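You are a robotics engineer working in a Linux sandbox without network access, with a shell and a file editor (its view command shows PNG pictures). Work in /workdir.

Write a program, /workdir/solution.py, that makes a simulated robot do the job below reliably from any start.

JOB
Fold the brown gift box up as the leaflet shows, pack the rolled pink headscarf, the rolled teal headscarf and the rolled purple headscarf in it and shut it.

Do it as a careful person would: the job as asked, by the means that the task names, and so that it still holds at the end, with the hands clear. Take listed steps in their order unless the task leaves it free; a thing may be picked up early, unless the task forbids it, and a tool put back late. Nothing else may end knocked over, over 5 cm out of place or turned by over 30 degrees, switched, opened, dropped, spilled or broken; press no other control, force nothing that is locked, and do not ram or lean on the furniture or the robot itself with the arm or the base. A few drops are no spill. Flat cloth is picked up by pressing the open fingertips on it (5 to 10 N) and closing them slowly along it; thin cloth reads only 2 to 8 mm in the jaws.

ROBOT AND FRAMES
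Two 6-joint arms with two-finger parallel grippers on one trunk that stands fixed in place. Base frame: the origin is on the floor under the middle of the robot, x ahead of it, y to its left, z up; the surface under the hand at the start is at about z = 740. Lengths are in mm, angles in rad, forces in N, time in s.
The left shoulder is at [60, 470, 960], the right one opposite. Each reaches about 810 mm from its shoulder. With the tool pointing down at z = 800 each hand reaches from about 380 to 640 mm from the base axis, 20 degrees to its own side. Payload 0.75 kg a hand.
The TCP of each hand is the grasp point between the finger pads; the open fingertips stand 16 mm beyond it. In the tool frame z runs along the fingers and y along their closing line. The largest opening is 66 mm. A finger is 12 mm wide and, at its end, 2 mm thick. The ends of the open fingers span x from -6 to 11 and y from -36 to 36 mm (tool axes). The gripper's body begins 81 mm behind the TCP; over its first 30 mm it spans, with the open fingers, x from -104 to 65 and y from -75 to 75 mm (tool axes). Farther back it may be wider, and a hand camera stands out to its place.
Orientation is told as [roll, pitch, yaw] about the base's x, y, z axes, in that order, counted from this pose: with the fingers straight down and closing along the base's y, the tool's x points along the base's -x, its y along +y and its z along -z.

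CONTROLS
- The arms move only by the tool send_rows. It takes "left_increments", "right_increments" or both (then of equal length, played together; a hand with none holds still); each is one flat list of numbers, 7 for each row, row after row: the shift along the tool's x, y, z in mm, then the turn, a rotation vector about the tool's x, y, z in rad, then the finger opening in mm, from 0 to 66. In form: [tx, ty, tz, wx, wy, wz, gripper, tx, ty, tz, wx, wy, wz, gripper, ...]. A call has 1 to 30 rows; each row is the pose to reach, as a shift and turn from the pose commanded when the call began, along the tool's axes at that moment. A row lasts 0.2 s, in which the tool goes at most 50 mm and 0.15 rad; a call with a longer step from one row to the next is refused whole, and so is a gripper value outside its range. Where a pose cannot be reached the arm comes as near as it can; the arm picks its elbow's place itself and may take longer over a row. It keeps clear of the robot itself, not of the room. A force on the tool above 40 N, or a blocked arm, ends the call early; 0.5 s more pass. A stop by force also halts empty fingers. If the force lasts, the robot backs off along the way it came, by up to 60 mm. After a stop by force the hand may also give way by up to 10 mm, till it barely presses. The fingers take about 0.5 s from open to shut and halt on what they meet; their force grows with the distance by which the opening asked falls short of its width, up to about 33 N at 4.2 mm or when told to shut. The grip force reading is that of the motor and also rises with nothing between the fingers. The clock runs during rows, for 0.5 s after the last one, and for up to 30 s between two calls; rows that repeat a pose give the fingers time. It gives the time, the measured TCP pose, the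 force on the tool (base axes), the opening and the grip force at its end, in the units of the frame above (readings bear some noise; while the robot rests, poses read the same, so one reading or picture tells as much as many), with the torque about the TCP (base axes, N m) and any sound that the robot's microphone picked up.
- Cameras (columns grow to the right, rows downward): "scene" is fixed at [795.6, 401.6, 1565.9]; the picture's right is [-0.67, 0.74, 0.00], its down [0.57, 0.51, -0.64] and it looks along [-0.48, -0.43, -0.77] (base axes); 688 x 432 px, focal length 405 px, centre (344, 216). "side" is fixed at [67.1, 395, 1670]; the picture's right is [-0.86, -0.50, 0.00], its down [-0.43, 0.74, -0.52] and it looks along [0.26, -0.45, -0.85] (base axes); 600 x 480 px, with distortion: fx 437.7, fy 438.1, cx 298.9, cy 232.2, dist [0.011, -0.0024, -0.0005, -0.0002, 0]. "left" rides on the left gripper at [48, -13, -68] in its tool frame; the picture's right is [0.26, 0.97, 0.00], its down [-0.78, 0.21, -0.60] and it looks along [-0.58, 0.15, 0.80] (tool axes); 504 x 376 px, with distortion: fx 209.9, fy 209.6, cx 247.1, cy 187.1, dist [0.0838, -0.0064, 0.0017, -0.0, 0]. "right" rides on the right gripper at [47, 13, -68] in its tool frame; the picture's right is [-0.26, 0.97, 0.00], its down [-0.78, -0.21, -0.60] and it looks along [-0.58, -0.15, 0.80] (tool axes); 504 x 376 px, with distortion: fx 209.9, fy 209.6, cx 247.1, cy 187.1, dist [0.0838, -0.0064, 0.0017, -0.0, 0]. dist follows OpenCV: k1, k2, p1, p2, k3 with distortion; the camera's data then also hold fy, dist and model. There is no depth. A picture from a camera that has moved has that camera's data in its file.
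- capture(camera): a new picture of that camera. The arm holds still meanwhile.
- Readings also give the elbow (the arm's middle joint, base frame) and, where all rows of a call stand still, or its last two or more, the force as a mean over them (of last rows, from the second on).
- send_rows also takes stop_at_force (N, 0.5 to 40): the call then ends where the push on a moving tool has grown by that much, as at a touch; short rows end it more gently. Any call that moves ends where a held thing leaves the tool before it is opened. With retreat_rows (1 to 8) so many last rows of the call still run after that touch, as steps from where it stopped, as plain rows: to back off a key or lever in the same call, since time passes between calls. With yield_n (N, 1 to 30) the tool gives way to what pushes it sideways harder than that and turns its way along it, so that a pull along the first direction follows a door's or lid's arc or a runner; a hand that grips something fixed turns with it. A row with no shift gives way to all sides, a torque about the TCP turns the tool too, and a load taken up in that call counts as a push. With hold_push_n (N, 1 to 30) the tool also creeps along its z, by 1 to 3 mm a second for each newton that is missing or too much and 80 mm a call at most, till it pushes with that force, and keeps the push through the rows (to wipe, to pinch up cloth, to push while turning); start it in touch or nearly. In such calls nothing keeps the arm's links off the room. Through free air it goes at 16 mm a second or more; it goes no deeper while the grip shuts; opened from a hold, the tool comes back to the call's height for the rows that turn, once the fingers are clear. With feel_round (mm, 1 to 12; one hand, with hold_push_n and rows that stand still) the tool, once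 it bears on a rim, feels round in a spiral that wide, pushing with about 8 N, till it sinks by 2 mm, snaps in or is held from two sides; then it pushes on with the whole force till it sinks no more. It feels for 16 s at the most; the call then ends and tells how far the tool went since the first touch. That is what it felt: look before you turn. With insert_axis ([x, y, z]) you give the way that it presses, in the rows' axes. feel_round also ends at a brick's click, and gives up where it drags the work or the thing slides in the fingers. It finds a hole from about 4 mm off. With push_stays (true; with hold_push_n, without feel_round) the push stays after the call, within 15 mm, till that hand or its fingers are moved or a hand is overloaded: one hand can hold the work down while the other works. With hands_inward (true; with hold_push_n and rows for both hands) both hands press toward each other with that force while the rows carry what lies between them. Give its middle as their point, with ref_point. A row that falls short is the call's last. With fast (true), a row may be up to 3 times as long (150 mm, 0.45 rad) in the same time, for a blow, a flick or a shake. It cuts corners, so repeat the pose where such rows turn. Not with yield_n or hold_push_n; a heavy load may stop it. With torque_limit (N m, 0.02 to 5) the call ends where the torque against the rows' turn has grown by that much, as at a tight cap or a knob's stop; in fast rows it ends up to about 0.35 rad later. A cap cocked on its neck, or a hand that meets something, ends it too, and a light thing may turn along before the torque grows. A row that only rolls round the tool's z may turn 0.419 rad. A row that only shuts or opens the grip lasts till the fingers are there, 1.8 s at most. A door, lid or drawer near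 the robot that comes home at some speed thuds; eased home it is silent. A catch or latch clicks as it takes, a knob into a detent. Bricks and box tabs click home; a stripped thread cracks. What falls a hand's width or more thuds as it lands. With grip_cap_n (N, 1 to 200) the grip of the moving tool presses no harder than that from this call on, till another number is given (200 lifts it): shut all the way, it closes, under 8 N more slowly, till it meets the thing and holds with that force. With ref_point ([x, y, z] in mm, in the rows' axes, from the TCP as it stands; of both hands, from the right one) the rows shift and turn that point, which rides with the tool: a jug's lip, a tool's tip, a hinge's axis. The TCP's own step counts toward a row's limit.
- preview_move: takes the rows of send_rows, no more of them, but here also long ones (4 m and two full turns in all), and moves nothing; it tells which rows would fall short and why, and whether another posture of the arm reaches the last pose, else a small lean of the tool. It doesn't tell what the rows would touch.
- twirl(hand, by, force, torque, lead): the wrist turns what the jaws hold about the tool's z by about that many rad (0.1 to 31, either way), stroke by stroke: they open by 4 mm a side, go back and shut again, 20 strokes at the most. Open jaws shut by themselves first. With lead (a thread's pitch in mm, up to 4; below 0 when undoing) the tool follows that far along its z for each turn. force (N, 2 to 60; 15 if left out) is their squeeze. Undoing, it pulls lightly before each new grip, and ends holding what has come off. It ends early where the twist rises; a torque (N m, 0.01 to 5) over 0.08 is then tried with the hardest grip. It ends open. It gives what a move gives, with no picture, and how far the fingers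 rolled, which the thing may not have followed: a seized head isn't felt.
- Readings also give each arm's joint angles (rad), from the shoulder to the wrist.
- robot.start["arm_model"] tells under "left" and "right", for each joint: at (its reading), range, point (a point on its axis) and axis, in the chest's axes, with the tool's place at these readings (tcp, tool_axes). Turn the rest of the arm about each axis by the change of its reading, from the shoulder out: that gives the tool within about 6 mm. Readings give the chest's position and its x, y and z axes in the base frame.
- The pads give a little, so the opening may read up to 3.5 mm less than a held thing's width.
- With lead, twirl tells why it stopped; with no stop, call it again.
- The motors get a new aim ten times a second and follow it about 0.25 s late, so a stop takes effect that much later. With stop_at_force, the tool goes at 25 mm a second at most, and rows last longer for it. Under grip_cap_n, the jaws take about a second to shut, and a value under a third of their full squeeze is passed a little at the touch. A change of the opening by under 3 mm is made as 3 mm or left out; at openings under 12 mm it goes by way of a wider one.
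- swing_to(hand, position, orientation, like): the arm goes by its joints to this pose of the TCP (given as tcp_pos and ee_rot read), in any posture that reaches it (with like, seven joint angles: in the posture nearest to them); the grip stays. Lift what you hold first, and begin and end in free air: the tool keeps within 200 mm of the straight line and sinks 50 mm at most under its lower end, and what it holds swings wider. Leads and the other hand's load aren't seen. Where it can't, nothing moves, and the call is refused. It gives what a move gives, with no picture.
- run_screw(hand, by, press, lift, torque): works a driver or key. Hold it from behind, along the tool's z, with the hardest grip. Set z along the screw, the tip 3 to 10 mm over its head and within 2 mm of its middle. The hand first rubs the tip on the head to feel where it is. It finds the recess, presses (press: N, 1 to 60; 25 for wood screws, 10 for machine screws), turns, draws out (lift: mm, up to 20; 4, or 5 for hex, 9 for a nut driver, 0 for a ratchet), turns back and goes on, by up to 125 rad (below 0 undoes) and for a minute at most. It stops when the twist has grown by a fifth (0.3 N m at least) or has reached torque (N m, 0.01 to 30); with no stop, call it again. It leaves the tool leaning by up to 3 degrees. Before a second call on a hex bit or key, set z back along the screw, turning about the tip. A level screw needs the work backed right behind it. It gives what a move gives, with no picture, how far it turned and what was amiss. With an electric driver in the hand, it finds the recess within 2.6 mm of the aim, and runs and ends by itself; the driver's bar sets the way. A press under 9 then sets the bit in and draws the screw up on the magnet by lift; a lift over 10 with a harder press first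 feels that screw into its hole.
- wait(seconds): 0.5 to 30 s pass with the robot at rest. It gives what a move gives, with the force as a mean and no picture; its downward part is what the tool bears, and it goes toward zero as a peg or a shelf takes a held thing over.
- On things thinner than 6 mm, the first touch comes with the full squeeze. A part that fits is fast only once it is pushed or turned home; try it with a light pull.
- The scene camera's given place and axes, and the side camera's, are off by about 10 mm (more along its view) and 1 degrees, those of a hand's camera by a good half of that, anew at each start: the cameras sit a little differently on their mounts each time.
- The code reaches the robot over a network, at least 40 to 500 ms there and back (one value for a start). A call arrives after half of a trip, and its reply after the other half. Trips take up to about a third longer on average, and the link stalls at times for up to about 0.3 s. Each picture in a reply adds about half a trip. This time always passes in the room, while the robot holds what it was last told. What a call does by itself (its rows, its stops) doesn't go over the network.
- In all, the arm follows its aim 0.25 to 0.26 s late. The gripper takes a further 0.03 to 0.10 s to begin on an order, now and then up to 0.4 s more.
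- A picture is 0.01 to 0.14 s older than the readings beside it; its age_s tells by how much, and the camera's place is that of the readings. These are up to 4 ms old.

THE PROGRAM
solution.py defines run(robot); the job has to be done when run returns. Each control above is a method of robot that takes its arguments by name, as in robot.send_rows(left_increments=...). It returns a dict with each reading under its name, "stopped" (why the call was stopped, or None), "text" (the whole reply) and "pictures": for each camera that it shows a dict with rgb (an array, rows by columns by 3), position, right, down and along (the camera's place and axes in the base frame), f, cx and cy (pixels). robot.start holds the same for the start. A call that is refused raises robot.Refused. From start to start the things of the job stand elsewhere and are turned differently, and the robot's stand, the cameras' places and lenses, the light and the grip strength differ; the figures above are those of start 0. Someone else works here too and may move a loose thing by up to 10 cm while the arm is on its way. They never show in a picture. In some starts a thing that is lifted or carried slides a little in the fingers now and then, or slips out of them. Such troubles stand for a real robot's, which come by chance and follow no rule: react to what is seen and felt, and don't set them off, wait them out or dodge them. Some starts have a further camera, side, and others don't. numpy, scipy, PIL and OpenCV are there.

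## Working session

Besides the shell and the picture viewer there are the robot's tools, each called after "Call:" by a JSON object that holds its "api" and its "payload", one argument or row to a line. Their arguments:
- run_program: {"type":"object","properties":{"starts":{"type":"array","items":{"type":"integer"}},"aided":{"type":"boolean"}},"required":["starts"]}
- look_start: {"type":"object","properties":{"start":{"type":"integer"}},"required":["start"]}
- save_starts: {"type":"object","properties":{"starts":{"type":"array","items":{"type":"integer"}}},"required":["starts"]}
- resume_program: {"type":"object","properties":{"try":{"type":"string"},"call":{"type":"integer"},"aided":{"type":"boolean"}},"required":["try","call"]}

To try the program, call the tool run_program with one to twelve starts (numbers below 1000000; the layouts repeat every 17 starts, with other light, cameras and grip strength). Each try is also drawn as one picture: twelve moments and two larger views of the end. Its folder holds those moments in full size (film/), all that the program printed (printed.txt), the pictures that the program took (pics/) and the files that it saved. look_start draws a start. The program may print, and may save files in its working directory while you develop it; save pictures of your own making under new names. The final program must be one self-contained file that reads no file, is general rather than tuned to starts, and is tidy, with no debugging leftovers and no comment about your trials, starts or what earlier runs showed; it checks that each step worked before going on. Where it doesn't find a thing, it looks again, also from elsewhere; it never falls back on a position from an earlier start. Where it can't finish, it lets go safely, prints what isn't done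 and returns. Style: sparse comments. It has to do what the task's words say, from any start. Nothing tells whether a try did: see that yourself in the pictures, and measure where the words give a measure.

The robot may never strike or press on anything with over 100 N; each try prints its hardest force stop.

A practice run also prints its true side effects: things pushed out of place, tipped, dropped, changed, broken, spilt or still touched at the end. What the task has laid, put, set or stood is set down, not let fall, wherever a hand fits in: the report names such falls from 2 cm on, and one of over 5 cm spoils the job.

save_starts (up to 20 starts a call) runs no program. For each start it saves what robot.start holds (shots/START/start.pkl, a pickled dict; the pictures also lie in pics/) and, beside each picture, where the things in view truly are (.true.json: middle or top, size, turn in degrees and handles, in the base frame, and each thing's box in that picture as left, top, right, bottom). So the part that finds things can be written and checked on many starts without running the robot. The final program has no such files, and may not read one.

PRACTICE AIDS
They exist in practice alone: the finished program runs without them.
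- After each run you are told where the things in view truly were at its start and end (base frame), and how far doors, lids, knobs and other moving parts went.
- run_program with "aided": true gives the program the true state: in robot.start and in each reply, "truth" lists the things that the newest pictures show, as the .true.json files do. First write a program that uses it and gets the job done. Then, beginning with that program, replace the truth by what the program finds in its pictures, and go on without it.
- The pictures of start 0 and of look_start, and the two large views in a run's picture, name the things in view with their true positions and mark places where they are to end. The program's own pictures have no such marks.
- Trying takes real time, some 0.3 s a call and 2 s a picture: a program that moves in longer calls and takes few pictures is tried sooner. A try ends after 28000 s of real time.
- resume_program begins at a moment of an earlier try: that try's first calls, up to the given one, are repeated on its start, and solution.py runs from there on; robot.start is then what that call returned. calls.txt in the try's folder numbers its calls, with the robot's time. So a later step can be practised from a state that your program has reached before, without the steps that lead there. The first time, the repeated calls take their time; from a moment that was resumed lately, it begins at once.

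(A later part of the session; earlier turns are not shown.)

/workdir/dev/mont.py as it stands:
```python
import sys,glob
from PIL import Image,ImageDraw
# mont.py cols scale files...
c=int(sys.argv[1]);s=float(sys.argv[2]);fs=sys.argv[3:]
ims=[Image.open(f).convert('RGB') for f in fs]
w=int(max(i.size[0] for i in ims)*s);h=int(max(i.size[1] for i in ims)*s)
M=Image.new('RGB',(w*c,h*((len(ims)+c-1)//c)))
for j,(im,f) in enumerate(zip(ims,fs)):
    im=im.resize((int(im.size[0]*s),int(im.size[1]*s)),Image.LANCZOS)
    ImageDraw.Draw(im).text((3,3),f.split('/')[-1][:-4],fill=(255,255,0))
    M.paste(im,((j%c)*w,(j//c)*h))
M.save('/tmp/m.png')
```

View /workdir/runs/067_start74/film.png

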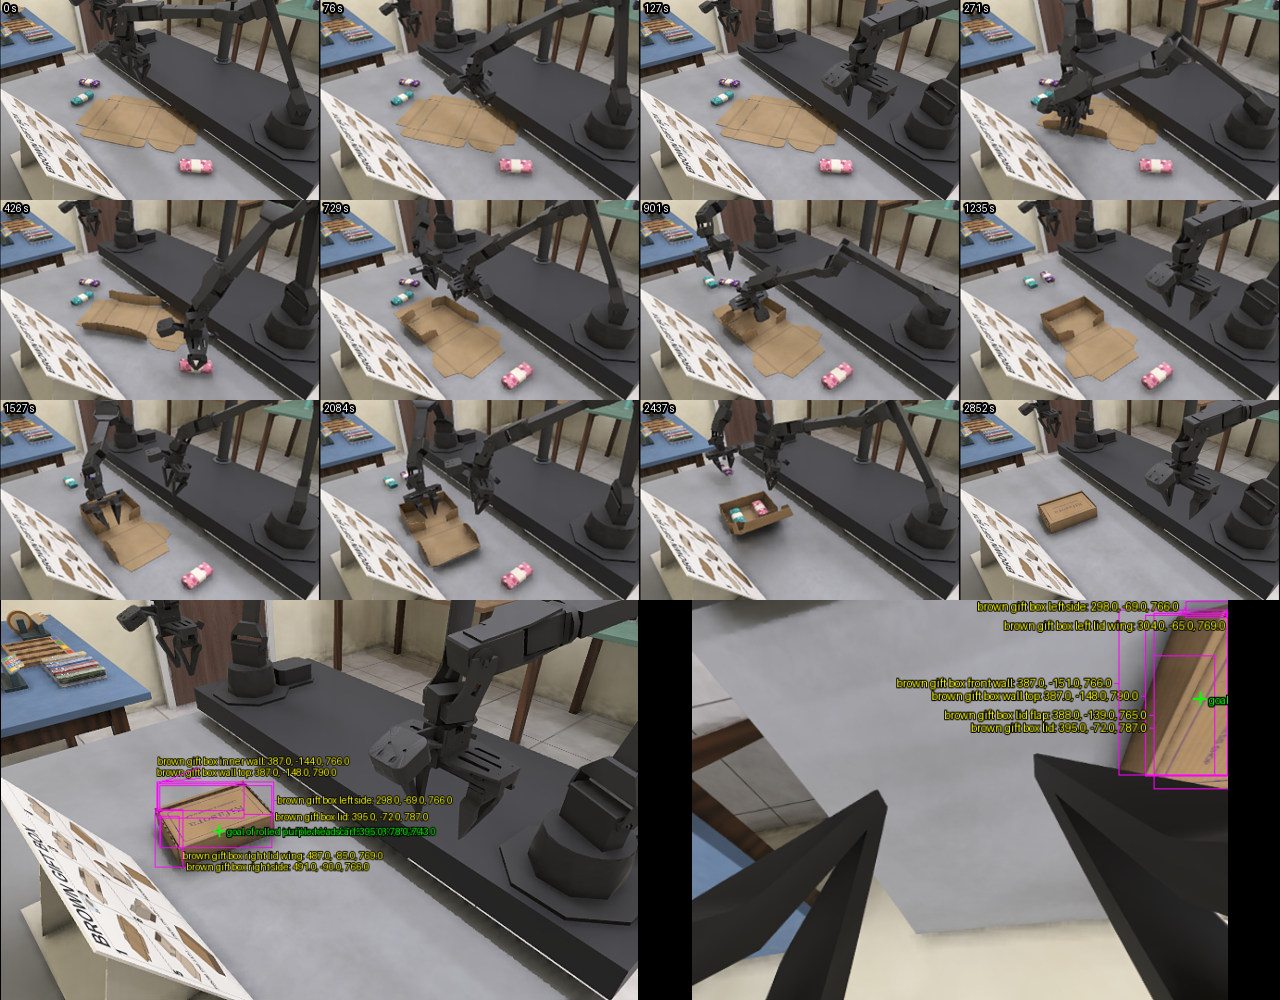

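View /tmp/ends067.png

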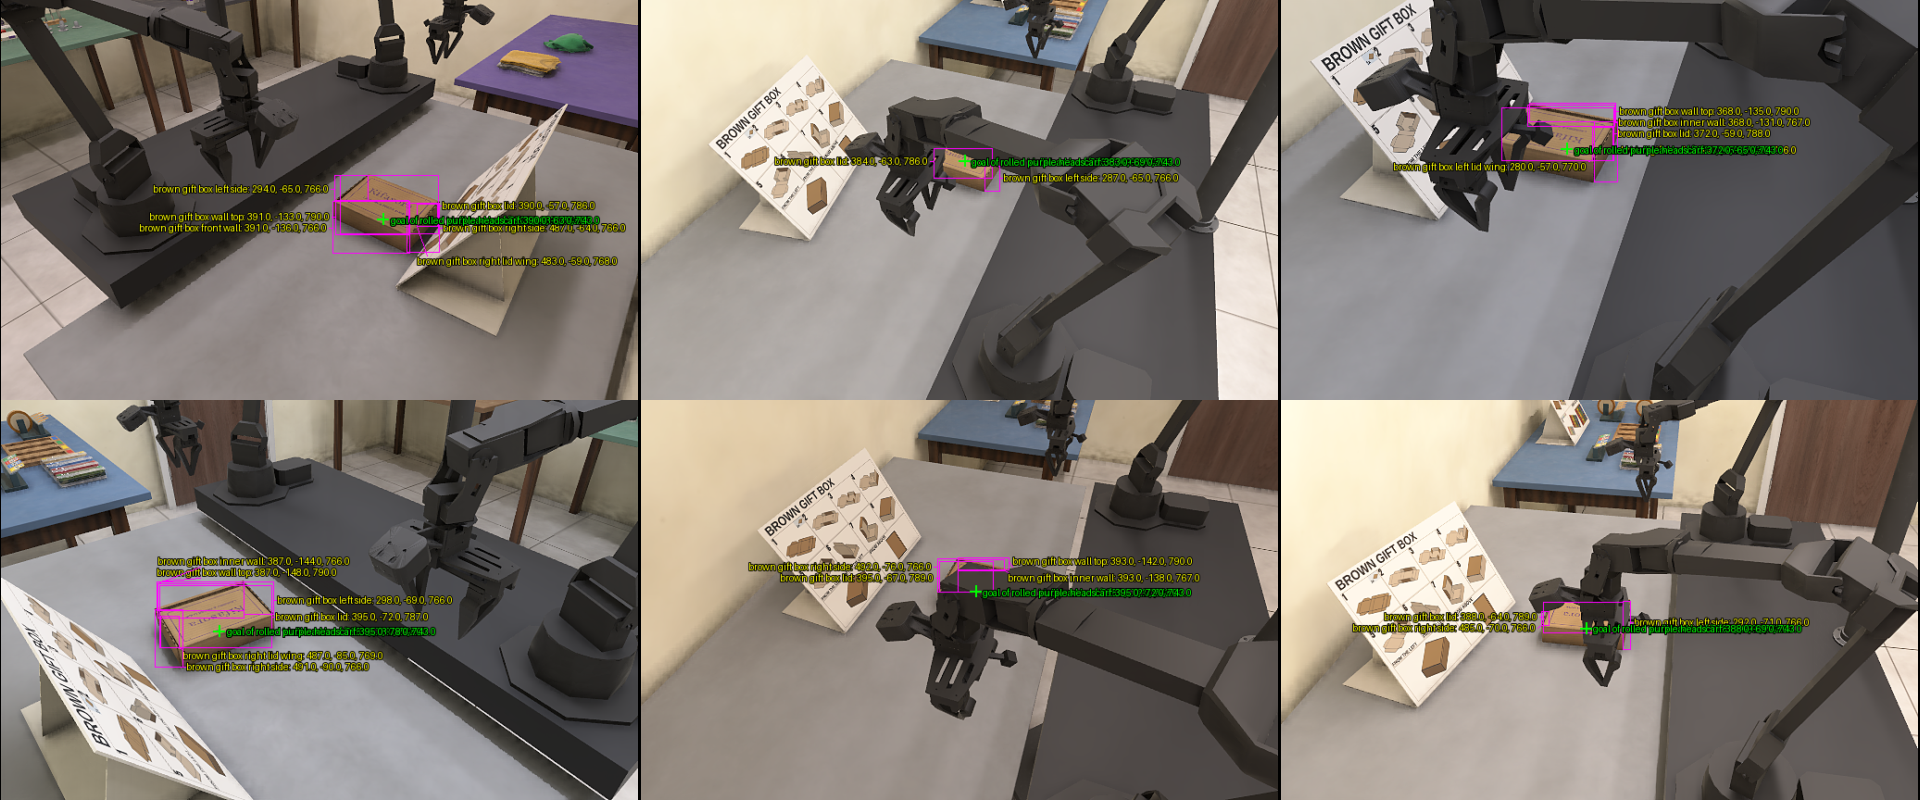

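Call:
{"api": "run_program", "payload": {
  "starts": [79,82,76,67,69,70],
  "aided": false
}}

```text
start 79: the program ran to its end; ended at 2341 s after 1053 calls; force stops 0; side effects: none; picture: runs/068_start79/film.png
truly, at the start (base frame, mm): brown gift box middle [353.0, -73.0, 741.0], turned 16.0 degrees; rolled pink headscarf middle [255.0, 379.0, 752.0], turned -149.0 degrees; brown gift box inside top [352.0, -71.0, 743.0], turned 16.0 degrees; rolled teal headscarf middle [381.0, -370.0, 752.0], turned -35.0 degrees; rolled purple headscarf middle [311.0, -492.0, 752.0], turned -83.0 degrees; brown gift box back wall middle [327.0, 19.0, 741.0], turned to -0.0 degrees (shut 90.0, open 0.0); brown gift box right back ear middle [443.0, 51.0, 741.0], turned to 0.0 degrees (shut 90.0, open 0.0); brown gift box lid middle [303.0, 106.0, 741.0], turned to -0.0 degrees (shut 90.0, open 0.0); brown gift box inner wall middle [393.0, -218.0, 741.0], turned to -0.0 degrees (shut 90.0, open 0.0); brown gift box right side middle [469.0, -41.0, 741.0], turned to 0.0 degrees (shut 90.0, open 0.0); brown gift box right lid wing middle [408.0, 139.0, 741.0], turned to 0.0 degrees (shut 90.0, open 0.0); brown gift box left back ear middle [211.0, -14.0, 741.0], turned to 0.0 degrees (shut 90.0, open 0.0); brown gift box wall top middle [386.0, -192.0, 741.0], turned to -0.0 degrees (shut 90.0, open 0.0); brown gift box left side middle [236.0, -105.0, 741.0], turned to 0.0 degrees (shut 90.0, open 0.0); brown gift box left lid wing middle [196.0, 80.0, 741.0], turned to 0.0 degrees (shut 90.0, open 0.0); brown gift box front wall middle [378.0, -165.0, 741.0], turned to -0.0 degrees (shut 90.0, open 0.0)
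truly, at the end (base frame, mm): brown gift box middle [394.0, -72.0, 741.0], turned 2.0 degrees; rolled pink headscarf middle [338.0, -74.0, 755.0], turned 3.0 degrees; brown gift box inside top [394.0, -70.0, 743.0], turned 2.0 degrees; rolled teal headscarf middle [448.0, -62.0, 755.0], turned 2.0 degrees; rolled purple headscarf middle [394.0, -64.0, 755.0], turned -179.0 degrees; brown gift box left front ear middle [329.0, -142.0, 766.0], turned to 89.6 degrees (shut 90.0, open 0.0); brown gift box wall top middle [397.0, -140.0, 790.0], turned to 79.5 degrees (shut 90.0, open 0.0); brown gift box front wall middle [397.0, -143.0, 766.0], turned to 89.5 degrees (shut 90.0, open 0.0); brown gift box inner wall middle [397.0, -136.0, 767.0], turned to 99.5 degrees (shut 90.0, open 0.0); brown gift box lid flap middle [396.0, -132.0, 770.0], turned to 87.1 degrees (shut 90.0, open 0.0); brown gift box right front ear middle [464.0, -138.0, 766.0], turned to 89.6 degrees (shut 90.0, open 0.0); brown gift box left side middle [298.0, -75.0, 766.0], turned to 89.2 degrees (shut 90.0, open 0.0); brown gift box left lid wing middle [302.0, -71.0, 771.0], turned to 90.1 degrees (shut 90.0, open 0.0); brown gift box lid middle [394.0, -64.0, 790.0], turned to 92.5 degrees (shut 90.0, open 0.0); brown gift box right lid wing middle [486.0, -64.0, 771.0], turned to 90.1 degrees (shut 90.0, open 0.0); brown gift box right side middle [491.0, -68.0, 766.0], turned to 89.2 degrees (shut 90.0, open 0.0)
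truly, parts that move: brown gift box back wall turns from 90 (shut) to 0 (open) degrees: -0 at the start, -0.1 to 90.6 on the way, 87.3 at the end; brown gift box right back ear turns from 90 (shut) to 0 (open) degrees: 0 at the start, -10.1 to 156.1 on the way, 89.5 at the end; brown gift box lid turns from 90 (shut) to 0 (open) degrees: -0 at the start, -1.6 to 92.5 on the way, 92.5 at the end; brown gift box inner wall turns from 90 (shut) to 0 (open) degrees: -0 at the start, -1 to 110.6 on the way, 99.5 at the end; brown gift box right side turns from 90 (shut) to 0 (open) degrees: 0 at the start, 0 to 139.4 on the way, 89.2 at the end; brown gift box right lid wing turns from 90 (shut) to 0 (open) degrees: 0 at the start, 0 to 172 on the way, 90.1 at the end; brown gift box left back ear turns from 90 (shut) to 0 (open) degrees: 0 at the start, -45.7 to 154.5 on the way, 89.5 at the end; brown gift box wall top turns from 90 (shut) to 0 (open) degrees: -0 at the start, -0.1 to 99.6 on the way, 79.5 at the end
shutting the lid: the lid doesn't come over
The box is folded, packed and shut.

start 82: the program ran to its end; ended at 2694 s after 1389 calls; force stops 1, the hardest at 45 N; side effects: none; picture: runs/068_start82/film.png
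truly, at the start (base frame, mm): brown gift box middle [248.0, -14.0, 741.0], turned -10.0 degrees; rolled pink headscarf middle [344.0, 351.0, 752.0], turned 117.0 degrees; brown gift box inside top [249.0, -12.0, 743.0], turned -10.0 degrees; rolled teal headscarf middle [341.0, -264.0, 752.0], turned 95.0 degrees; rolled purple headscarf middle [259.0, -446.0, 752.0], turned 130.0 degrees; brown gift box right back ear middle [384.0, 58.0, 741.0], turned to 0.0 degrees (shut 90.0, open 0.0); brown gift box back wall middle [265.0, 80.0, 741.0], turned to -0.0 degrees (shut 90.0, open 0.0); brown gift box right lid wing middle [390.0, 153.0, 741.0], turned to 0.0 degrees (shut 90.0, open 0.0); brown gift box lid middle [281.0, 169.0, 741.0], turned to -0.0 degrees (shut 90.0, open 0.0); brown gift box right side middle [367.0, -35.0, 741.0], turned to 0.0 degrees (shut 90.0, open 0.0); brown gift box lid flap middle [296.0, 254.0, 741.0], turned to 0.0 degrees (shut 90.0, open 0.0); brown gift box left back ear middle [147.0, 101.0, 741.0], turned to 0.0 degrees (shut 90.0, open 0.0); brown gift box left lid wing middle [173.0, 192.0, 741.0], turned to 0.0 degrees (shut 90.0, open 0.0); brown gift box right front ear middle [350.0, -131.0, 741.0], turned to -0.0 degrees (shut 90.0, open 0.0); brown gift box front wall middle [232.0, -108.0, 741.0], turned to -0.0 degrees (shut 90.0, open 0.0); leaflet middle [621.0, -90.0, 873.0], turned -72.0 degrees
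truly, at the end (base frame, mm): brown gift box middle [370.0, -188.0, 741.0], turned 4.0 degrees; rolled pink headscarf middle [312.0, -204.0, 755.0], turned -176.0 degrees; brown gift box inside top [370.0, -186.0, 743.0], turned 4.0 degrees; rolled teal headscarf middle [430.0, -196.0, 755.0], turned -177.0 degrees; rolled purple headscarf middle [366.0, -201.0, 755.0], turned -176.0 degrees; brown gift box lid flap middle [374.0, -246.0, 799.0], turned to 92.3 degrees (shut 90.0, open 0.0); brown gift box wall top middle [374.0, -256.0, 790.0], turned to 86.8 degrees (shut 90.0, open 0.0); brown gift box front wall middle [375.0, -260.0, 766.0], turned to 89.4 degrees (shut 90.0, open 0.0); brown gift box inner wall middle [374.0, -253.0, 766.0], turned to 92.4 degrees (shut 90.0, open 0.0); brown gift box left lid wing middle [279.0, -191.0, 787.0], turned to 92.4 degrees (shut 90.0, open 0.0); brown gift box lid middle [369.0, -178.0, 804.0], turned to 81.2 degrees (shut 90.0, open 0.0); brown gift box left side middle [273.0, -194.0, 766.0], turned to 89.0 degrees (shut 90.0, open 0.0); brown gift box right front ear middle [442.0, -252.0, 766.0], turned to 89.6 degrees (shut 90.0, open 0.0); brown gift box right lid wing middle [462.0, -179.0, 787.0], turned to 88.7 degrees (shut 90.0, open 0.0); brown gift box left back ear middle [296.0, -124.0, 766.0], turned to 89.3 degrees (shut 90.0, open 0.0); brown gift box right side middle [467.0, -182.0, 766.0], turned to 89.0 degrees (shut 90.0, open 0.0)
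truly, parts that move: brown gift box right back ear turns from 90 (shut) to 0 (open) degrees: 0 at the start, -19.8 to 154.1 on the way, 89.3 at the end; brown gift box back wall turns from 90 (shut) to 0 (open) degrees: -0 at the start, -0.1 to 88.4 on the way, 86.2 at the end; brown gift box right lid wing turns from 90 (shut) to 0 (open) degrees: 0 at the start, 0 to 172 on the way, 88.7 at the end; brown gift box lid turns from 90 (shut) to 0 (open) degrees: -0 at the start, -1.8 to 87.3 on the way, 81.2 at the end; brown gift box right side turns from 90 (shut) to 0 (open) degrees: 0 at the start, 0 to 143.6 on the way, 89 at the end; brown gift box lid flap turns from 90 (shut) to 0 (open) degrees: 0 at the start, 0 to 106.7 on the way, 92.3 at the end; brown gift box left back ear turns from 90 (shut) to 0 (open) degrees: 0 at the start, -26.5 to 153.4 on the way, 89.3 at the end; brown gift box left lid wing turns from 90 (shut) to 0 (open) degrees: 0 at the start, 0 to 172 on the way, 92.4 at the end
shutting the lid: the box isn't as it should be
shutting the lid: stopped in row 2 (left hand): the force on the tool passed its limit at 45 N (the readings are from after the stop); the commanded pose is now the measured one
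shutting the lid: the lid isn't where it should be
shutting the lid: the lid isn't where it should be
shutting the lid: the lid isn't where it should be
shutting the lid: the lid isn't where it should be
shutting the lid: the lid isn't where it should be
Stopped, as shutting the lid failed. Not done: shutting the lid.

start 76: the program ran to its end; ended at 2212 s after 1152 calls; force stops 0; side effects: none; picture: runs/068_start76/film.png
truly, at the start (base frame, mm): brown gift box middle [288.0, -111.0, 741.0], turned -29.0 degrees; rolled pink headscarf middle [334.0, 419.0, 752.0], turned 166.0 degrees; brown gift box inside top [289.0, -109.0, 743.0], turned -29.0 degrees; rolled teal headscarf middle [235.0, -334.0, 752.0], turned 39.0 degrees; rolled purple headscarf middle [270.0, -491.0, 752.0], turned 50.0 degrees; brown gift box right front ear middle [346.0, -254.0, 741.0], turned to -0.0 degrees (shut 90.0, open 0.0); brown gift box inner wall middle [215.0, -242.0, 741.0], turned to -0.0 degrees (shut 90.0, open 0.0); brown gift box wall top middle [228.0, -218.0, 741.0], turned to -0.0 degrees (shut 90.0, open 0.0); brown gift box front wall middle [242.0, -194.0, 741.0], turned to -0.0 degrees (shut 90.0, open 0.0); brown gift box back wall middle [335.0, -27.0, 741.0], turned to -0.0 degrees (shut 90.0, open 0.0); brown gift box left back ear middle [230.0, 31.0, 741.0], turned to 0.0 degrees (shut 90.0, open 0.0); brown gift box left lid wing middle [285.0, 108.0, 741.0], turned to 0.0 degrees (shut 90.0, open 0.0); brown gift box lid middle [379.0, 52.0, 741.0], turned to -0.0 degrees (shut 90.0, open 0.0); brown gift box right side middle [394.0, -169.0, 741.0], turned to 0.0 degrees (shut 90.0, open 0.0); brown gift box left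 side middle [183.0, -52.0, 741.0], turned to 0.0 degrees (shut 90.0, open 0.0); brown gift box lid flap middle [421.0, 127.0, 741.0], turned to 0.0 degrees (shut 90.0, open 0.0)
truly, at the end (base frame, mm): brown gift box middle [390.0, -66.0, 741.0], turned -1.0 degrees; rolled pink headscarf middle [337.0, -56.0, 755.0], turned -2.0 degrees; brown gift box inside top [390.0, -65.0, 743.0], turned -1.0 degrees; rolled teal headscarf middle [444.0, -62.0, 755.0], turned -1.0 degrees; rolled purple headscarf middle [391.0, -63.0, 755.0], turned 178.0 degrees; brown gift box wall top middle [388.0, -135.0, 790.0], turned to 80.1 degrees (shut 90.0, open 0.0); brown gift box front wall middle [388.0, -138.0, 766.0], turned to 89.5 degrees (shut 90.0, open 0.0); brown gift box inner wall middle [388.0, -131.0, 767.0], turned to 98.9 degrees (shut 90.0, open 0.0); brown gift box lid flap middle [388.0, -126.0, 765.0], turned to 85.1 degrees (shut 90.0, open 0.0); brown gift box right front ear middle [455.0, -136.0, 766.0], turned to 89.6 degrees (shut 90.0, open 0.0); brown gift box left side middle [293.0, -64.0, 766.0], turned to 89.6 degrees (shut 90.0, open 0.0); brown gift box left lid wing middle [298.0, -59.0, 769.0], turned to 90.6 degrees (shut 90.0, open 0.0); brown gift box lid middle [390.0, -59.0, 787.0], turned to 94.6 degrees (shut 90.0, open 0.0); brown gift box right lid wing middle [482.0, -64.0, 769.0], turned to 88.7 degrees (shut 90.0, open 0.0); brown gift box right side middle [486.0, -69.0, 766.0], turned to 89.6 degrees (shut 90.0, open 0.0); brown gift box left back ear middle [322.0, 4.0, 766.0], turned to 89.4 degrees (shut 90.0, open 0.0)
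truly, parts that move: brown gift box right front ear turns from 90 (shut) to 0 (open) degrees: -0 at the start, -24.3 to 157.4 on the way, 89.6 at the end; brown gift box inner wall turns from 90 (shut) to 0 (open) degrees: -0 at the start, -1.4 to 110 on the way, 98.9 at the end; brown gift box wall top turns from 90 (shut) to 0 (open) degrees: -0 at the start, -0.1 to 98.1 on the way, 80.1 at the end; brown gift box front wall turns from 90 (shut) to 0 (open) degrees: -0 at the start, -0 to 92.9 on the way, 89.5 at the end; brown gift box back wall turns from 90 (shut) to 0 (open) degrees: -0 at the start, -0.1 to 90.6 on the way, 87.5 at the end; brown gift box left back ear turns from 90 (shut) to 0 (open) degrees: 0 at the start, -27.9 to 151.3 on the way, 89.4 at the end; brown gift box left lid wing turns from 90 (shut) to 0 (open) degrees: 0 at the start, 0 to 172 on the way, 90.6 at the end; brown gift box lid turns from 90 (shut) to 0 (open) degrees: -0 at the start, -1.7 to 94.6 on the way, 94.6 at the end
creasing the wall top: the top stayed flat
creasing the flap: the flap stayed flat
shutting the lid: the lid doesn't come over
The box is folded, packed and shut.

start 67: the program ran to its end; ended at 1904 s after 937 calls; force stops 0; side effects: none; picture: runs/068_start67/film.png
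truly, at the start (base frame, mm): brown gift box middle [422.0, -76.0, 741.0], turned -13.0 degrees; rolled pink headscarf middle [343.0, 285.0, 752.0], turned 63.0 degrees; brown gift box inside top [423.0, -74.0, 743.0], turned -13.0 degrees; rolled teal headscarf middle [344.0, -321.0, 752.0], turned 107.0 degrees; rolled purple headscarf middle [413.0, -450.0, 752.0], turned -77.0 degrees; brown gift box left back ear middle [326.0, 43.0, 741.0], turned to 0.0 degrees (shut 90.0, open 0.0); brown gift box left side middle [305.0, -49.0, 741.0], turned to 0.0 degrees (shut 90.0, open 0.0); brown gift box inner wall middle [390.0, -222.0, 741.0], turned to -0.0 degrees (shut 90.0, open 0.0); brown gift box left lid wing middle [356.0, 133.0, 741.0], turned to 0.0 degrees (shut 90.0, open 0.0); brown gift box wall top middle [396.0, -196.0, 741.0], turned to -0.0 degrees (shut 90.0, open 0.0); brown gift box right front ear middle [519.0, -197.0, 741.0], turned to -0.0 degrees (shut 90.0, open 0.0); brown gift box back wall middle [443.0, 18.0, 741.0], turned to -0.0 degrees (shut 90.0, open 0.0); brown gift box front wall middle [402.0, -169.0, 741.0], turned to -0.0 degrees (shut 90.0, open 0.0); brown gift box left front ear middle [284.0, -145.0, 741.0], turned to -0.0 degrees (shut 90.0, open 0.0); brown gift box lid middle [463.0, 106.0, 741.0], turned to -0.0 degrees (shut 90.0, open 0.0); brown gift box lid flap middle [482.0, 190.0, 741.0], turned to 0.0 degrees (shut 90.0, open 0.0)
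truly, at the end (base frame, mm): brown gift box middle [392.0, -60.0, 741.0], turned -1.0 degrees; rolled pink headscarf middle [339.0, -52.0, 755.0], turned 179.0 degrees; brown gift box inside top [392.0, -58.0, 743.0], turned -1.0 degrees; rolled teal headscarf middle [446.0, -57.0, 755.0], turned 179.0 degrees; rolled purple headscarf middle [392.0, -57.0, 755.0], turned -2.0 degrees; brown gift box wall top middle [390.0, -128.0, 790.0], turned to 79.9 degrees (shut 90.0, open 0.0); brown gift box left front ear middle [322.0, -127.0, 766.0], turned to 89.6 degrees (shut 90.0, open 0.0); brown gift box front wall middle [390.0, -132.0, 766.0], turned to 89.5 degrees (shut 90.0, open 0.0); brown gift box inner wall middle [390.0, -125.0, 767.0], turned to 99.1 degrees (shut 90.0, open 0.0); brown gift box lid flap middle [390.0, -120.0, 770.0], turned to 87.1 degrees (shut 90.0, open 0.0); brown gift box right front ear middle [458.0, -130.0, 766.0], turned to 89.6 degrees (shut 90.0, open 0.0); brown gift box left side middle [295.0, -57.0, 766.0], turned to 89.2 degrees (shut 90.0, open 0.0); brown gift box left lid wing middle [300.0, -53.0, 772.0], turned to 90.9 degrees (shut 90.0, open 0.0); brown gift box lid middle [392.0, -53.0, 790.0], turned to 92.5 degrees (shut 90.0, open 0.0); brown gift box right lid wing middle [484.0, -58.0, 772.0], turned to 88.7 degrees (shut 90.0, open 0.0); brown gift box right side middle [489.0, -62.0, 766.0], turned to 89.2 degrees (shut 90.0, open 0.0)
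truly, parts that move: brown gift box left back ear turns from 90 (shut) to 0 (open) degrees: 0 at the start, -28 to 152.4 on the way, 89.5 at the end; brown gift box left side turns from 90 (shut) to 0 (open) degrees: 0 at the start, 0 to 147 on the way, 89.2 at the end; brown gift box inner wall turns from 90 (shut) to 0 (open) degrees: -0 at the start, -1.1 to 110.1 on the way, 99.1 at the end; brown gift box left lid wing turns from 90 (shut) to 0 (open) degrees: 0 at the start, 0 to 172 on the way, 90.9 at the end; brown gift box wall top turns from 90 (shut) to 0 (open) degrees: -0 at the start, -0.1 to 98.5 on the way, 79.9 at the end; brown gift box right front ear turns from 90 (shut) to 0 (open) degrees: -0 at the start, -15.2 to 155.6 on the way, 89.6 at the end; brown gift box back wall turns from 90 (shut) to 0 (open) degrees: -0 at the start, -0.1 to 90.5 on the way, 87.3 at the end; brown gift box front wall turns from 90 (shut) to 0 (open) degrees: -0 at the start, -0 to 91.5 on the way, 89.5 at the end
The box is folded, packed and shut.

start 69: the program ran to its end; ended at 1999 s after 986 calls; force stops 0; side effects: none; picture: runs/068_start69/film.png
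truly, at the start (base frame, mm): brown gift box middle [429.0, -18.0, 741.0], turned 26.0 degrees; rolled pink headscarf middle [577.0, 264.0, 752.0], turned -117.0 degrees; brown gift box inside top [429.0, -17.0, 743.0], turned 26.0 degrees; rolled teal headscarf middle [471.0, -277.0, 752.0], turned -117.0 degrees; rolled purple headscarf middle [470.0, -380.0, 752.0], turned -72.0 degrees; brown gift box left lid wing middle [248.0, 104.0, 741.0], turned to 0.0 degrees (shut 90.0, open 0.0); brown gift box left back ear middle [280.0, 15.0, 741.0], turned to 0.0 degrees (shut 90.0, open 0.0); brown gift box left front ear middle [364.0, -158.0, 741.0], turned to -0.0 degrees (shut 90.0, open 0.0); brown gift box lid middle [348.0, 150.0, 741.0], turned to -0.0 degrees (shut 90.0, open 0.0); brown gift box back wall middle [388.0, 68.0, 741.0], turned to -0.0 degrees (shut 90.0, open 0.0); brown gift box lid flap middle [311.0, 227.0, 741.0], turned to 0.0 degrees (shut 90.0, open 0.0); brown gift box inner wall middle [495.0, -153.0, 741.0], turned to -0.0 degrees (shut 90.0, open 0.0); brown gift box left side middle [321.0, -71.0, 741.0], turned to 0.0 degrees (shut 90.0, open 0.0); brown gift box wall top middle [483.0, -129.0, 741.0], turned to -0.0 degrees (shut 90.0, open 0.0); brown gift box front wall middle [471.0, -104.0, 741.0], turned to -0.0 degrees (shut 90.0, open 0.0); brown gift box right lid wing middle [446.0, 200.0, 741.0], turned to 0.0 degrees (shut 90.0, open 0.0)
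truly, at the end (base frame, mm): brown gift box middle [399.0, -63.0, 741.0], turned -1.0 degrees; rolled pink headscarf middle [345.0, -55.0, 755.0], turned 178.0 degrees; brown gift box inside top [399.0, -61.0, 743.0], turned -1.0 degrees; rolled teal headscarf middle [454.0, -57.0, 755.0], turned 180.0 degrees; rolled purple headscarf middle [400.0, -60.0, 755.0], turned -1.0 degrees; brown gift box wall top middle [398.0, -131.0, 790.0], turned to 80.2 degrees (shut 90.0, open 0.0); brown gift box left front ear middle [331.0, -130.0, 766.0], turned to 89.6 degrees (shut 90.0, open 0.0); brown gift box front wall middle [398.0, -134.0, 766.0], turned to 89.5 degrees (shut 90.0, open 0.0); brown gift box inner wall middle [398.0, -127.0, 767.0], turned to 98.9 degrees (shut 90.0, open 0.0); brown gift box lid flap middle [398.0, -123.0, 767.0], turned to 85.9 degrees (shut 90.0, open 0.0); brown gift box right front ear middle [466.0, -132.0, 766.0], turned to 89.6 degrees (shut 90.0, open 0.0); brown gift box left side middle [302.0, -61.0, 766.0], turned to 89.4 degrees (shut 90.0, open 0.0); brown gift box left lid wing middle [307.0, -57.0, 770.0], turned to 90.7 degrees (shut 90.0, open 0.0); brown gift box lid middle [399.0, -55.0, 788.0], turned to 93.8 degrees (shut 90.0, open 0.0); brown gift box right lid wing middle [491.0, -59.0, 770.0], turned to 89.4 degrees (shut 90.0, open 0.0); brown gift box right side middle [496.0, -64.0, 766.0], turned to 89.4 degrees (shut 90.0, open 0.0)
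truly, parts that move: brown gift box left lid wing turns from 90 (shut) to 0 (open) degrees: 0 at the start, 0 to 172 on the way, 90.7 at the end; brown gift box left back ear turns from 90 (shut) to 0 (open) degrees: 0 at the start, -27.9 to 152.2 on the way, 89.6 at the end; brown gift box left front ear turns from 90 (shut) to 0 (open) degrees: -0 at the start, -27.9 to 153.6 on the way, 89.6 at the end; brown gift box lid turns from 90 (shut) to 0 (open) degrees: -0 at the start, -2.6 to 93.8 on the way, 93.8 at the end; brown gift box back wall turns from 90 (shut) to 0 (open) degrees: -0 at the start, -0.1 to 90.5 on the way, 87.4 at the end; brown gift box lid flap turns from 90 (shut) to 0 (open) degrees: 0 at the start, 0 to 100.2 on the way, 85.9 at the end; brown gift box inner wall turns from 90 (shut) to 0 (open) degrees: -0 at the start, -1 to 111.3 on the way, 98.9 at the end; brown gift box left side turns from 90 (shut) to 0 (open) degrees: 0 at the start, 0 to 146.6 on the way, 89.4 at the end
The box is folded, packed and shut.

start 70: the program ran to its end; ended at 1842 s after 1011 calls; force stops 1, the hardest at 40 N; side effects: none; picture: runs/068_start70/film.png
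truly, at the start (base frame, mm): brown gift box middle [367.0, -38.0, 741.0], turned 21.0 degrees; rolled pink headscarf middle [448.0, 391.0, 752.0], turned 31.0 degrees; brown gift box inside top [367.0, -37.0, 743.0], turned 21.0 degrees; rolled teal headscarf middle [455.0, -275.0, 752.0], turned -55.0 degrees; rolled purple headscarf middle [302.0, -424.0, 752.0], turned 71.0 degrees; brown gift box inner wall middle [422.0, -178.0, 741.0], turned to -0.0 degrees (shut 90.0, open 0.0); brown gift box wall top middle [412.0, -153.0, 741.0], turned to -0.0 degrees (shut 90.0, open 0.0); brown gift box front wall middle [402.0, -128.0, 741.0], turned to -0.0 degrees (shut 90.0, open 0.0); brown gift box right front ear middle [515.0, -85.0, 741.0], turned to -0.0 degrees (shut 90.0, open 0.0); brown gift box left front ear middle [290.0, -173.0, 741.0], turned to -0.0 degrees (shut 90.0, open 0.0); brown gift box back wall middle [333.0, 51.0, 741.0], turned to -0.0 degrees (shut 90.0, open 0.0); brown gift box lid middle [300.0, 135.0, 741.0], turned to -0.0 degrees (shut 90.0, open 0.0); brown gift box left back ear middle [221.0, 7.0, 741.0], turned to 0.0 degrees (shut 90.0, open 0.0); brown gift box left lid wing middle [196.0, 98.0, 741.0], turned to 0.0 degrees (shut 90.0, open 0.0); brown gift box left side middle [255.0, -82.0, 741.0], turned to 0.0 degrees (shut 90.0, open 0.0); brown gift box right side middle [480.0, 5.0, 741.0], turned to 0.0 degrees (shut 90.0, open 0.0)
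truly, at the end (base frame, mm): brown gift box middle [399.0, -75.0, 741.0], turned -1.0 degrees; rolled pink headscarf middle [342.0, -70.0, 755.0], turned 2.0 degrees; brown gift box inside top [399.0, -73.0, 743.0], turned -1.0 degrees; rolled teal headscarf middle [451.0, -67.0, 755.0], turned 179.0 degrees; rolled purple headscarf middle [398.0, -72.0, 755.0], turned 179.0 degrees; brown gift box wall top middle [398.0, -143.0, 790.0], turned to 80.2 degrees (shut 90.0, open 0.0); brown gift box left front ear middle [330.0, -142.0, 766.0], turned to 89.6 degrees (shut 90.0, open 0.0); brown gift box front wall middle [398.0, -147.0, 766.0], turned to 89.5 degrees (shut 90.0, open 0.0); brown gift box inner wall middle [398.0, -139.0, 767.0], turned to 98.8 degrees (shut 90.0, open 0.0); brown gift box lid flap middle [398.0, -135.0, 769.0], turned to 86.5 degrees (shut 90.0, open 0.0); brown gift box right front ear middle [466.0, -144.0, 766.0], turned to 89.6 degrees (shut 90.0, open 0.0); brown gift box left side middle [302.0, -74.0, 766.0], turned to 89.3 degrees (shut 90.0, open 0.0); brown gift box left lid wing middle [307.0, -69.0, 771.0], turned to 90.0 degrees (shut 90.0, open 0.0); brown gift box lid middle [399.0, -68.0, 789.0], turned to 93.2 degrees (shut 90.0, open 0.0); brown gift box right lid wing middle [491.0, -71.0, 771.0], turned to 87.9 degrees (shut 90.0, open 0.0); brown gift box right side middle [496.0, -76.0, 766.0], turned to 89.3 degrees (shut 90.0, open 0.0)
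truly, parts that move: brown gift box inner wall turns from 90 (shut) to 0 (open) degrees: -0 at the start, -1.2 to 110.4 on the way, 98.8 at the end; brown gift box wall top turns from 90 (shut) to 0 (open) degrees: -0 at the start, -0.1 to 97.8 on the way, 80.2 at the end; brown gift box front wall turns from 90 (shut) to 0 (open) degrees: -0 at the start, -0 to 93.7 on the way, 89.5 at the end; brown gift box right front ear turns from 90 (shut) to 0 (open) degrees: -0 at the start, -16.4 to 154.2 on the way, 89.6 at the end; brown gift box left front ear turns from 90 (shut) to 0 (open) degrees: -0 at the start, -23.8 to 153.2 on the way, 89.6 at the end; brown gift box back wall turns from 90 (shut) to 0 (open) degrees: -0 at the start, -0.1 to 90.5 on the way, 87.4 at the end; brown gift box lid turns from 90 (shut) to 0 (open) degrees: -0 at the start, -2.3 to 93.2 on the way, 93.2 at the end; brown gift box left back ear turns from 90 (shut) to 0 (open) degrees: 0 at the start, -23.8 to 153.1 on the way, 89.4 at the end
creasing the wall top: the top stayed flat
rolling the front wall in: the box isn't as it should be
rolling the front wall in: stopped in row 2 (left hand): the force on the tool passed its limit at 40 N (the readings are from after the stop); the commanded pose is now the measured one
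The box is folded, packed and shut.
```

```bash
cd /workdir; ls runs/068_start82/pics | grep png | sort -n | tail -90 | tr '\n' ' '; cat dev/pic.py
```

```text
854_right.png 858_left.png 862_right.png 878_left.png 881_left.png 899_left.png 903_right.png 907_left.png 910_right.png 932_left.png 936_right.png 940_left.png 944_right.png 967_left.png 971_left.png 987_left.png 992_right.png 996_left.png 1000_left.png 1003_left.png 1022_left.png 1026_right.png 1030_left.png 1034_right.png 1038_left.png 1041_right.png 1044_right.png 1047_right.png 1067_right.png 1070_right.png 1074_left.png 1078_right.png 1082_left.png 1085_right.png 1091_right.png 1108_right.png 1111_right.png 1116_left.png 1120_right.png 1124_left.png 1127_right.png 1145_right.png 1148_right.png 1156_left.png 1160_right.png 1165_left.png 1168_right.png 1186_right.png 1189_right.png 1207_left.png 1210_right.png 1213_left.png 1217_right.png 1235_right.png 1238_right.png 1253_right.png 1256_right.png 1270_left.png 1274_right.png 1278_left.png 1281_right.png 1297_right.png 1300_right.png 1307_left.png 1310_right.png 1313_left.png 1317_right.png 1333_right.png 1336_right.png 1343_left.png 1346_right.png 1349_left.png 1353_right.png 1369_right.png 1372_right.png 1379_left.png 1382_right.png 1385_left.png 1389_right.png 1406_right.png 1409_right.png 1416_left.png 1419_right.png 1422_left.png 1426_right.png 1441_right.png 1444_right.png 1451_left.png 1454_right.png 1457_left.png import sys,glob,os,subprocess
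# pic.py run cols scale call...
r=sys.argv[1]; calls=[int(l.split()[0].split(":")[0]) for l in open(f'runs/{r}/calls.txt') if 'capture' in l]
pics=[p for p in sorted(glob.glob(f'runs/{r}/pics/*.png'),key=lambda p:int(os.path.basename(p).split('_')[0])) if not os.path.basename(p).startswith('000')]
m=dict(zip(calls[::-1],pics[::-1]))
subprocess.run(['python3','dev/mont.py',sys.argv[2],sys.argv[3]]+[m[int(c)] for c in sys.argv[4:]])
```

View /workdir/runs/068_start82/film.png

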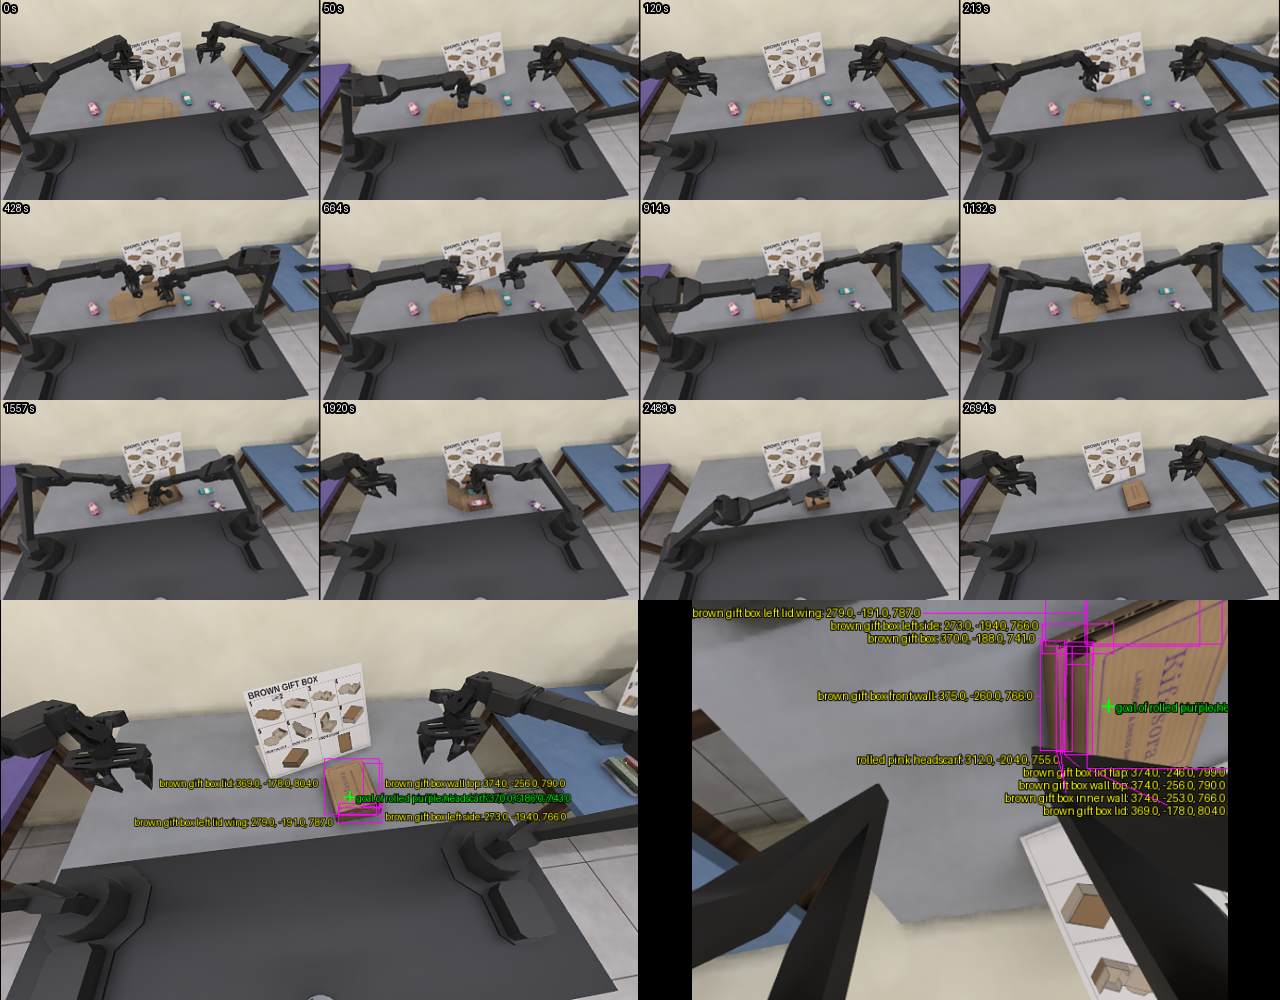

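```bash
cd /workdir/runs/068_start82/pics; python3 ../../../dev/mont.py 5 0.76 $(ls *.png | sort -n | awk -F_ '$1>=1067 && $1<=1217')
```

```text
(no output)
```

View /tmp/m.png

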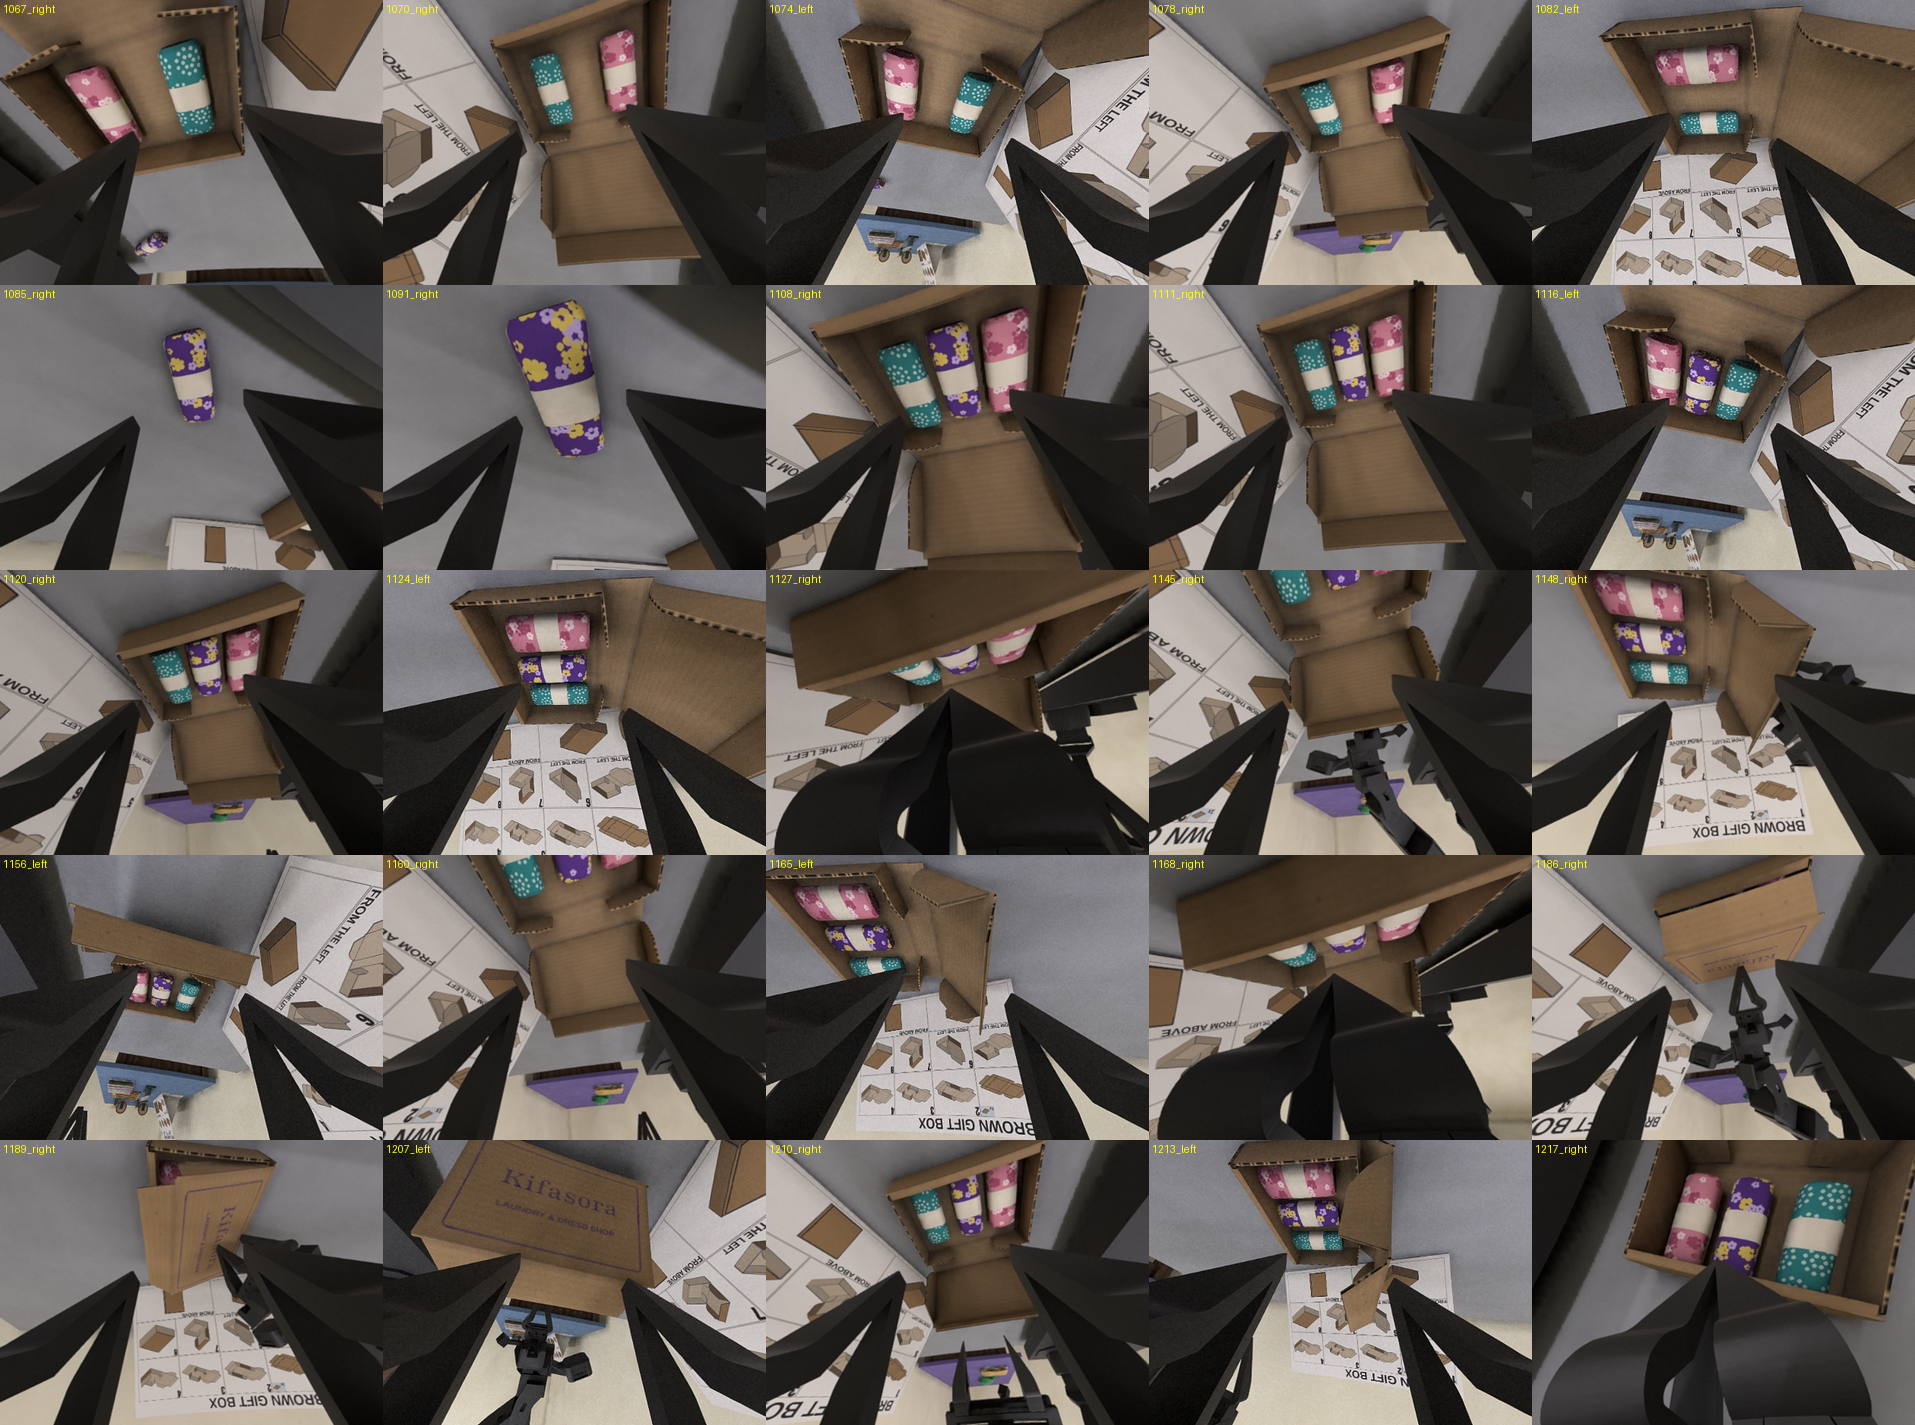

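```bash
cd /workdir/runs/068_start82/pics; python3 ../../../dev/mont.py 5 0.76 $(ls *.png | sort -n | awk -F_ '$1>=1235 && $1<=1372' | head -25); grep -n "" ../calls.txt | sed -n '1050,1062p' | cut -c1-80
```

```text
1050:1050 2026.7 s send_rows
1051:1051 2032.5 s send_rows
1052:1052 2033.5 s send_rows
1053:1053 2033.6 s capture
1054:1054 2039.5 s send_rows
1055:1055 2044.0 s send_rows
1056:1056 2045.0 s send_rows
1057:1057 2045.1 s capture
1058:1058 2051.9 s send_rows
1059:1059 2052.7 s send_rows
1060:1060 2052.8 s capture
1061:1061 2054.2 s send_rows
1062:1062 2055.2 s send_rows
```

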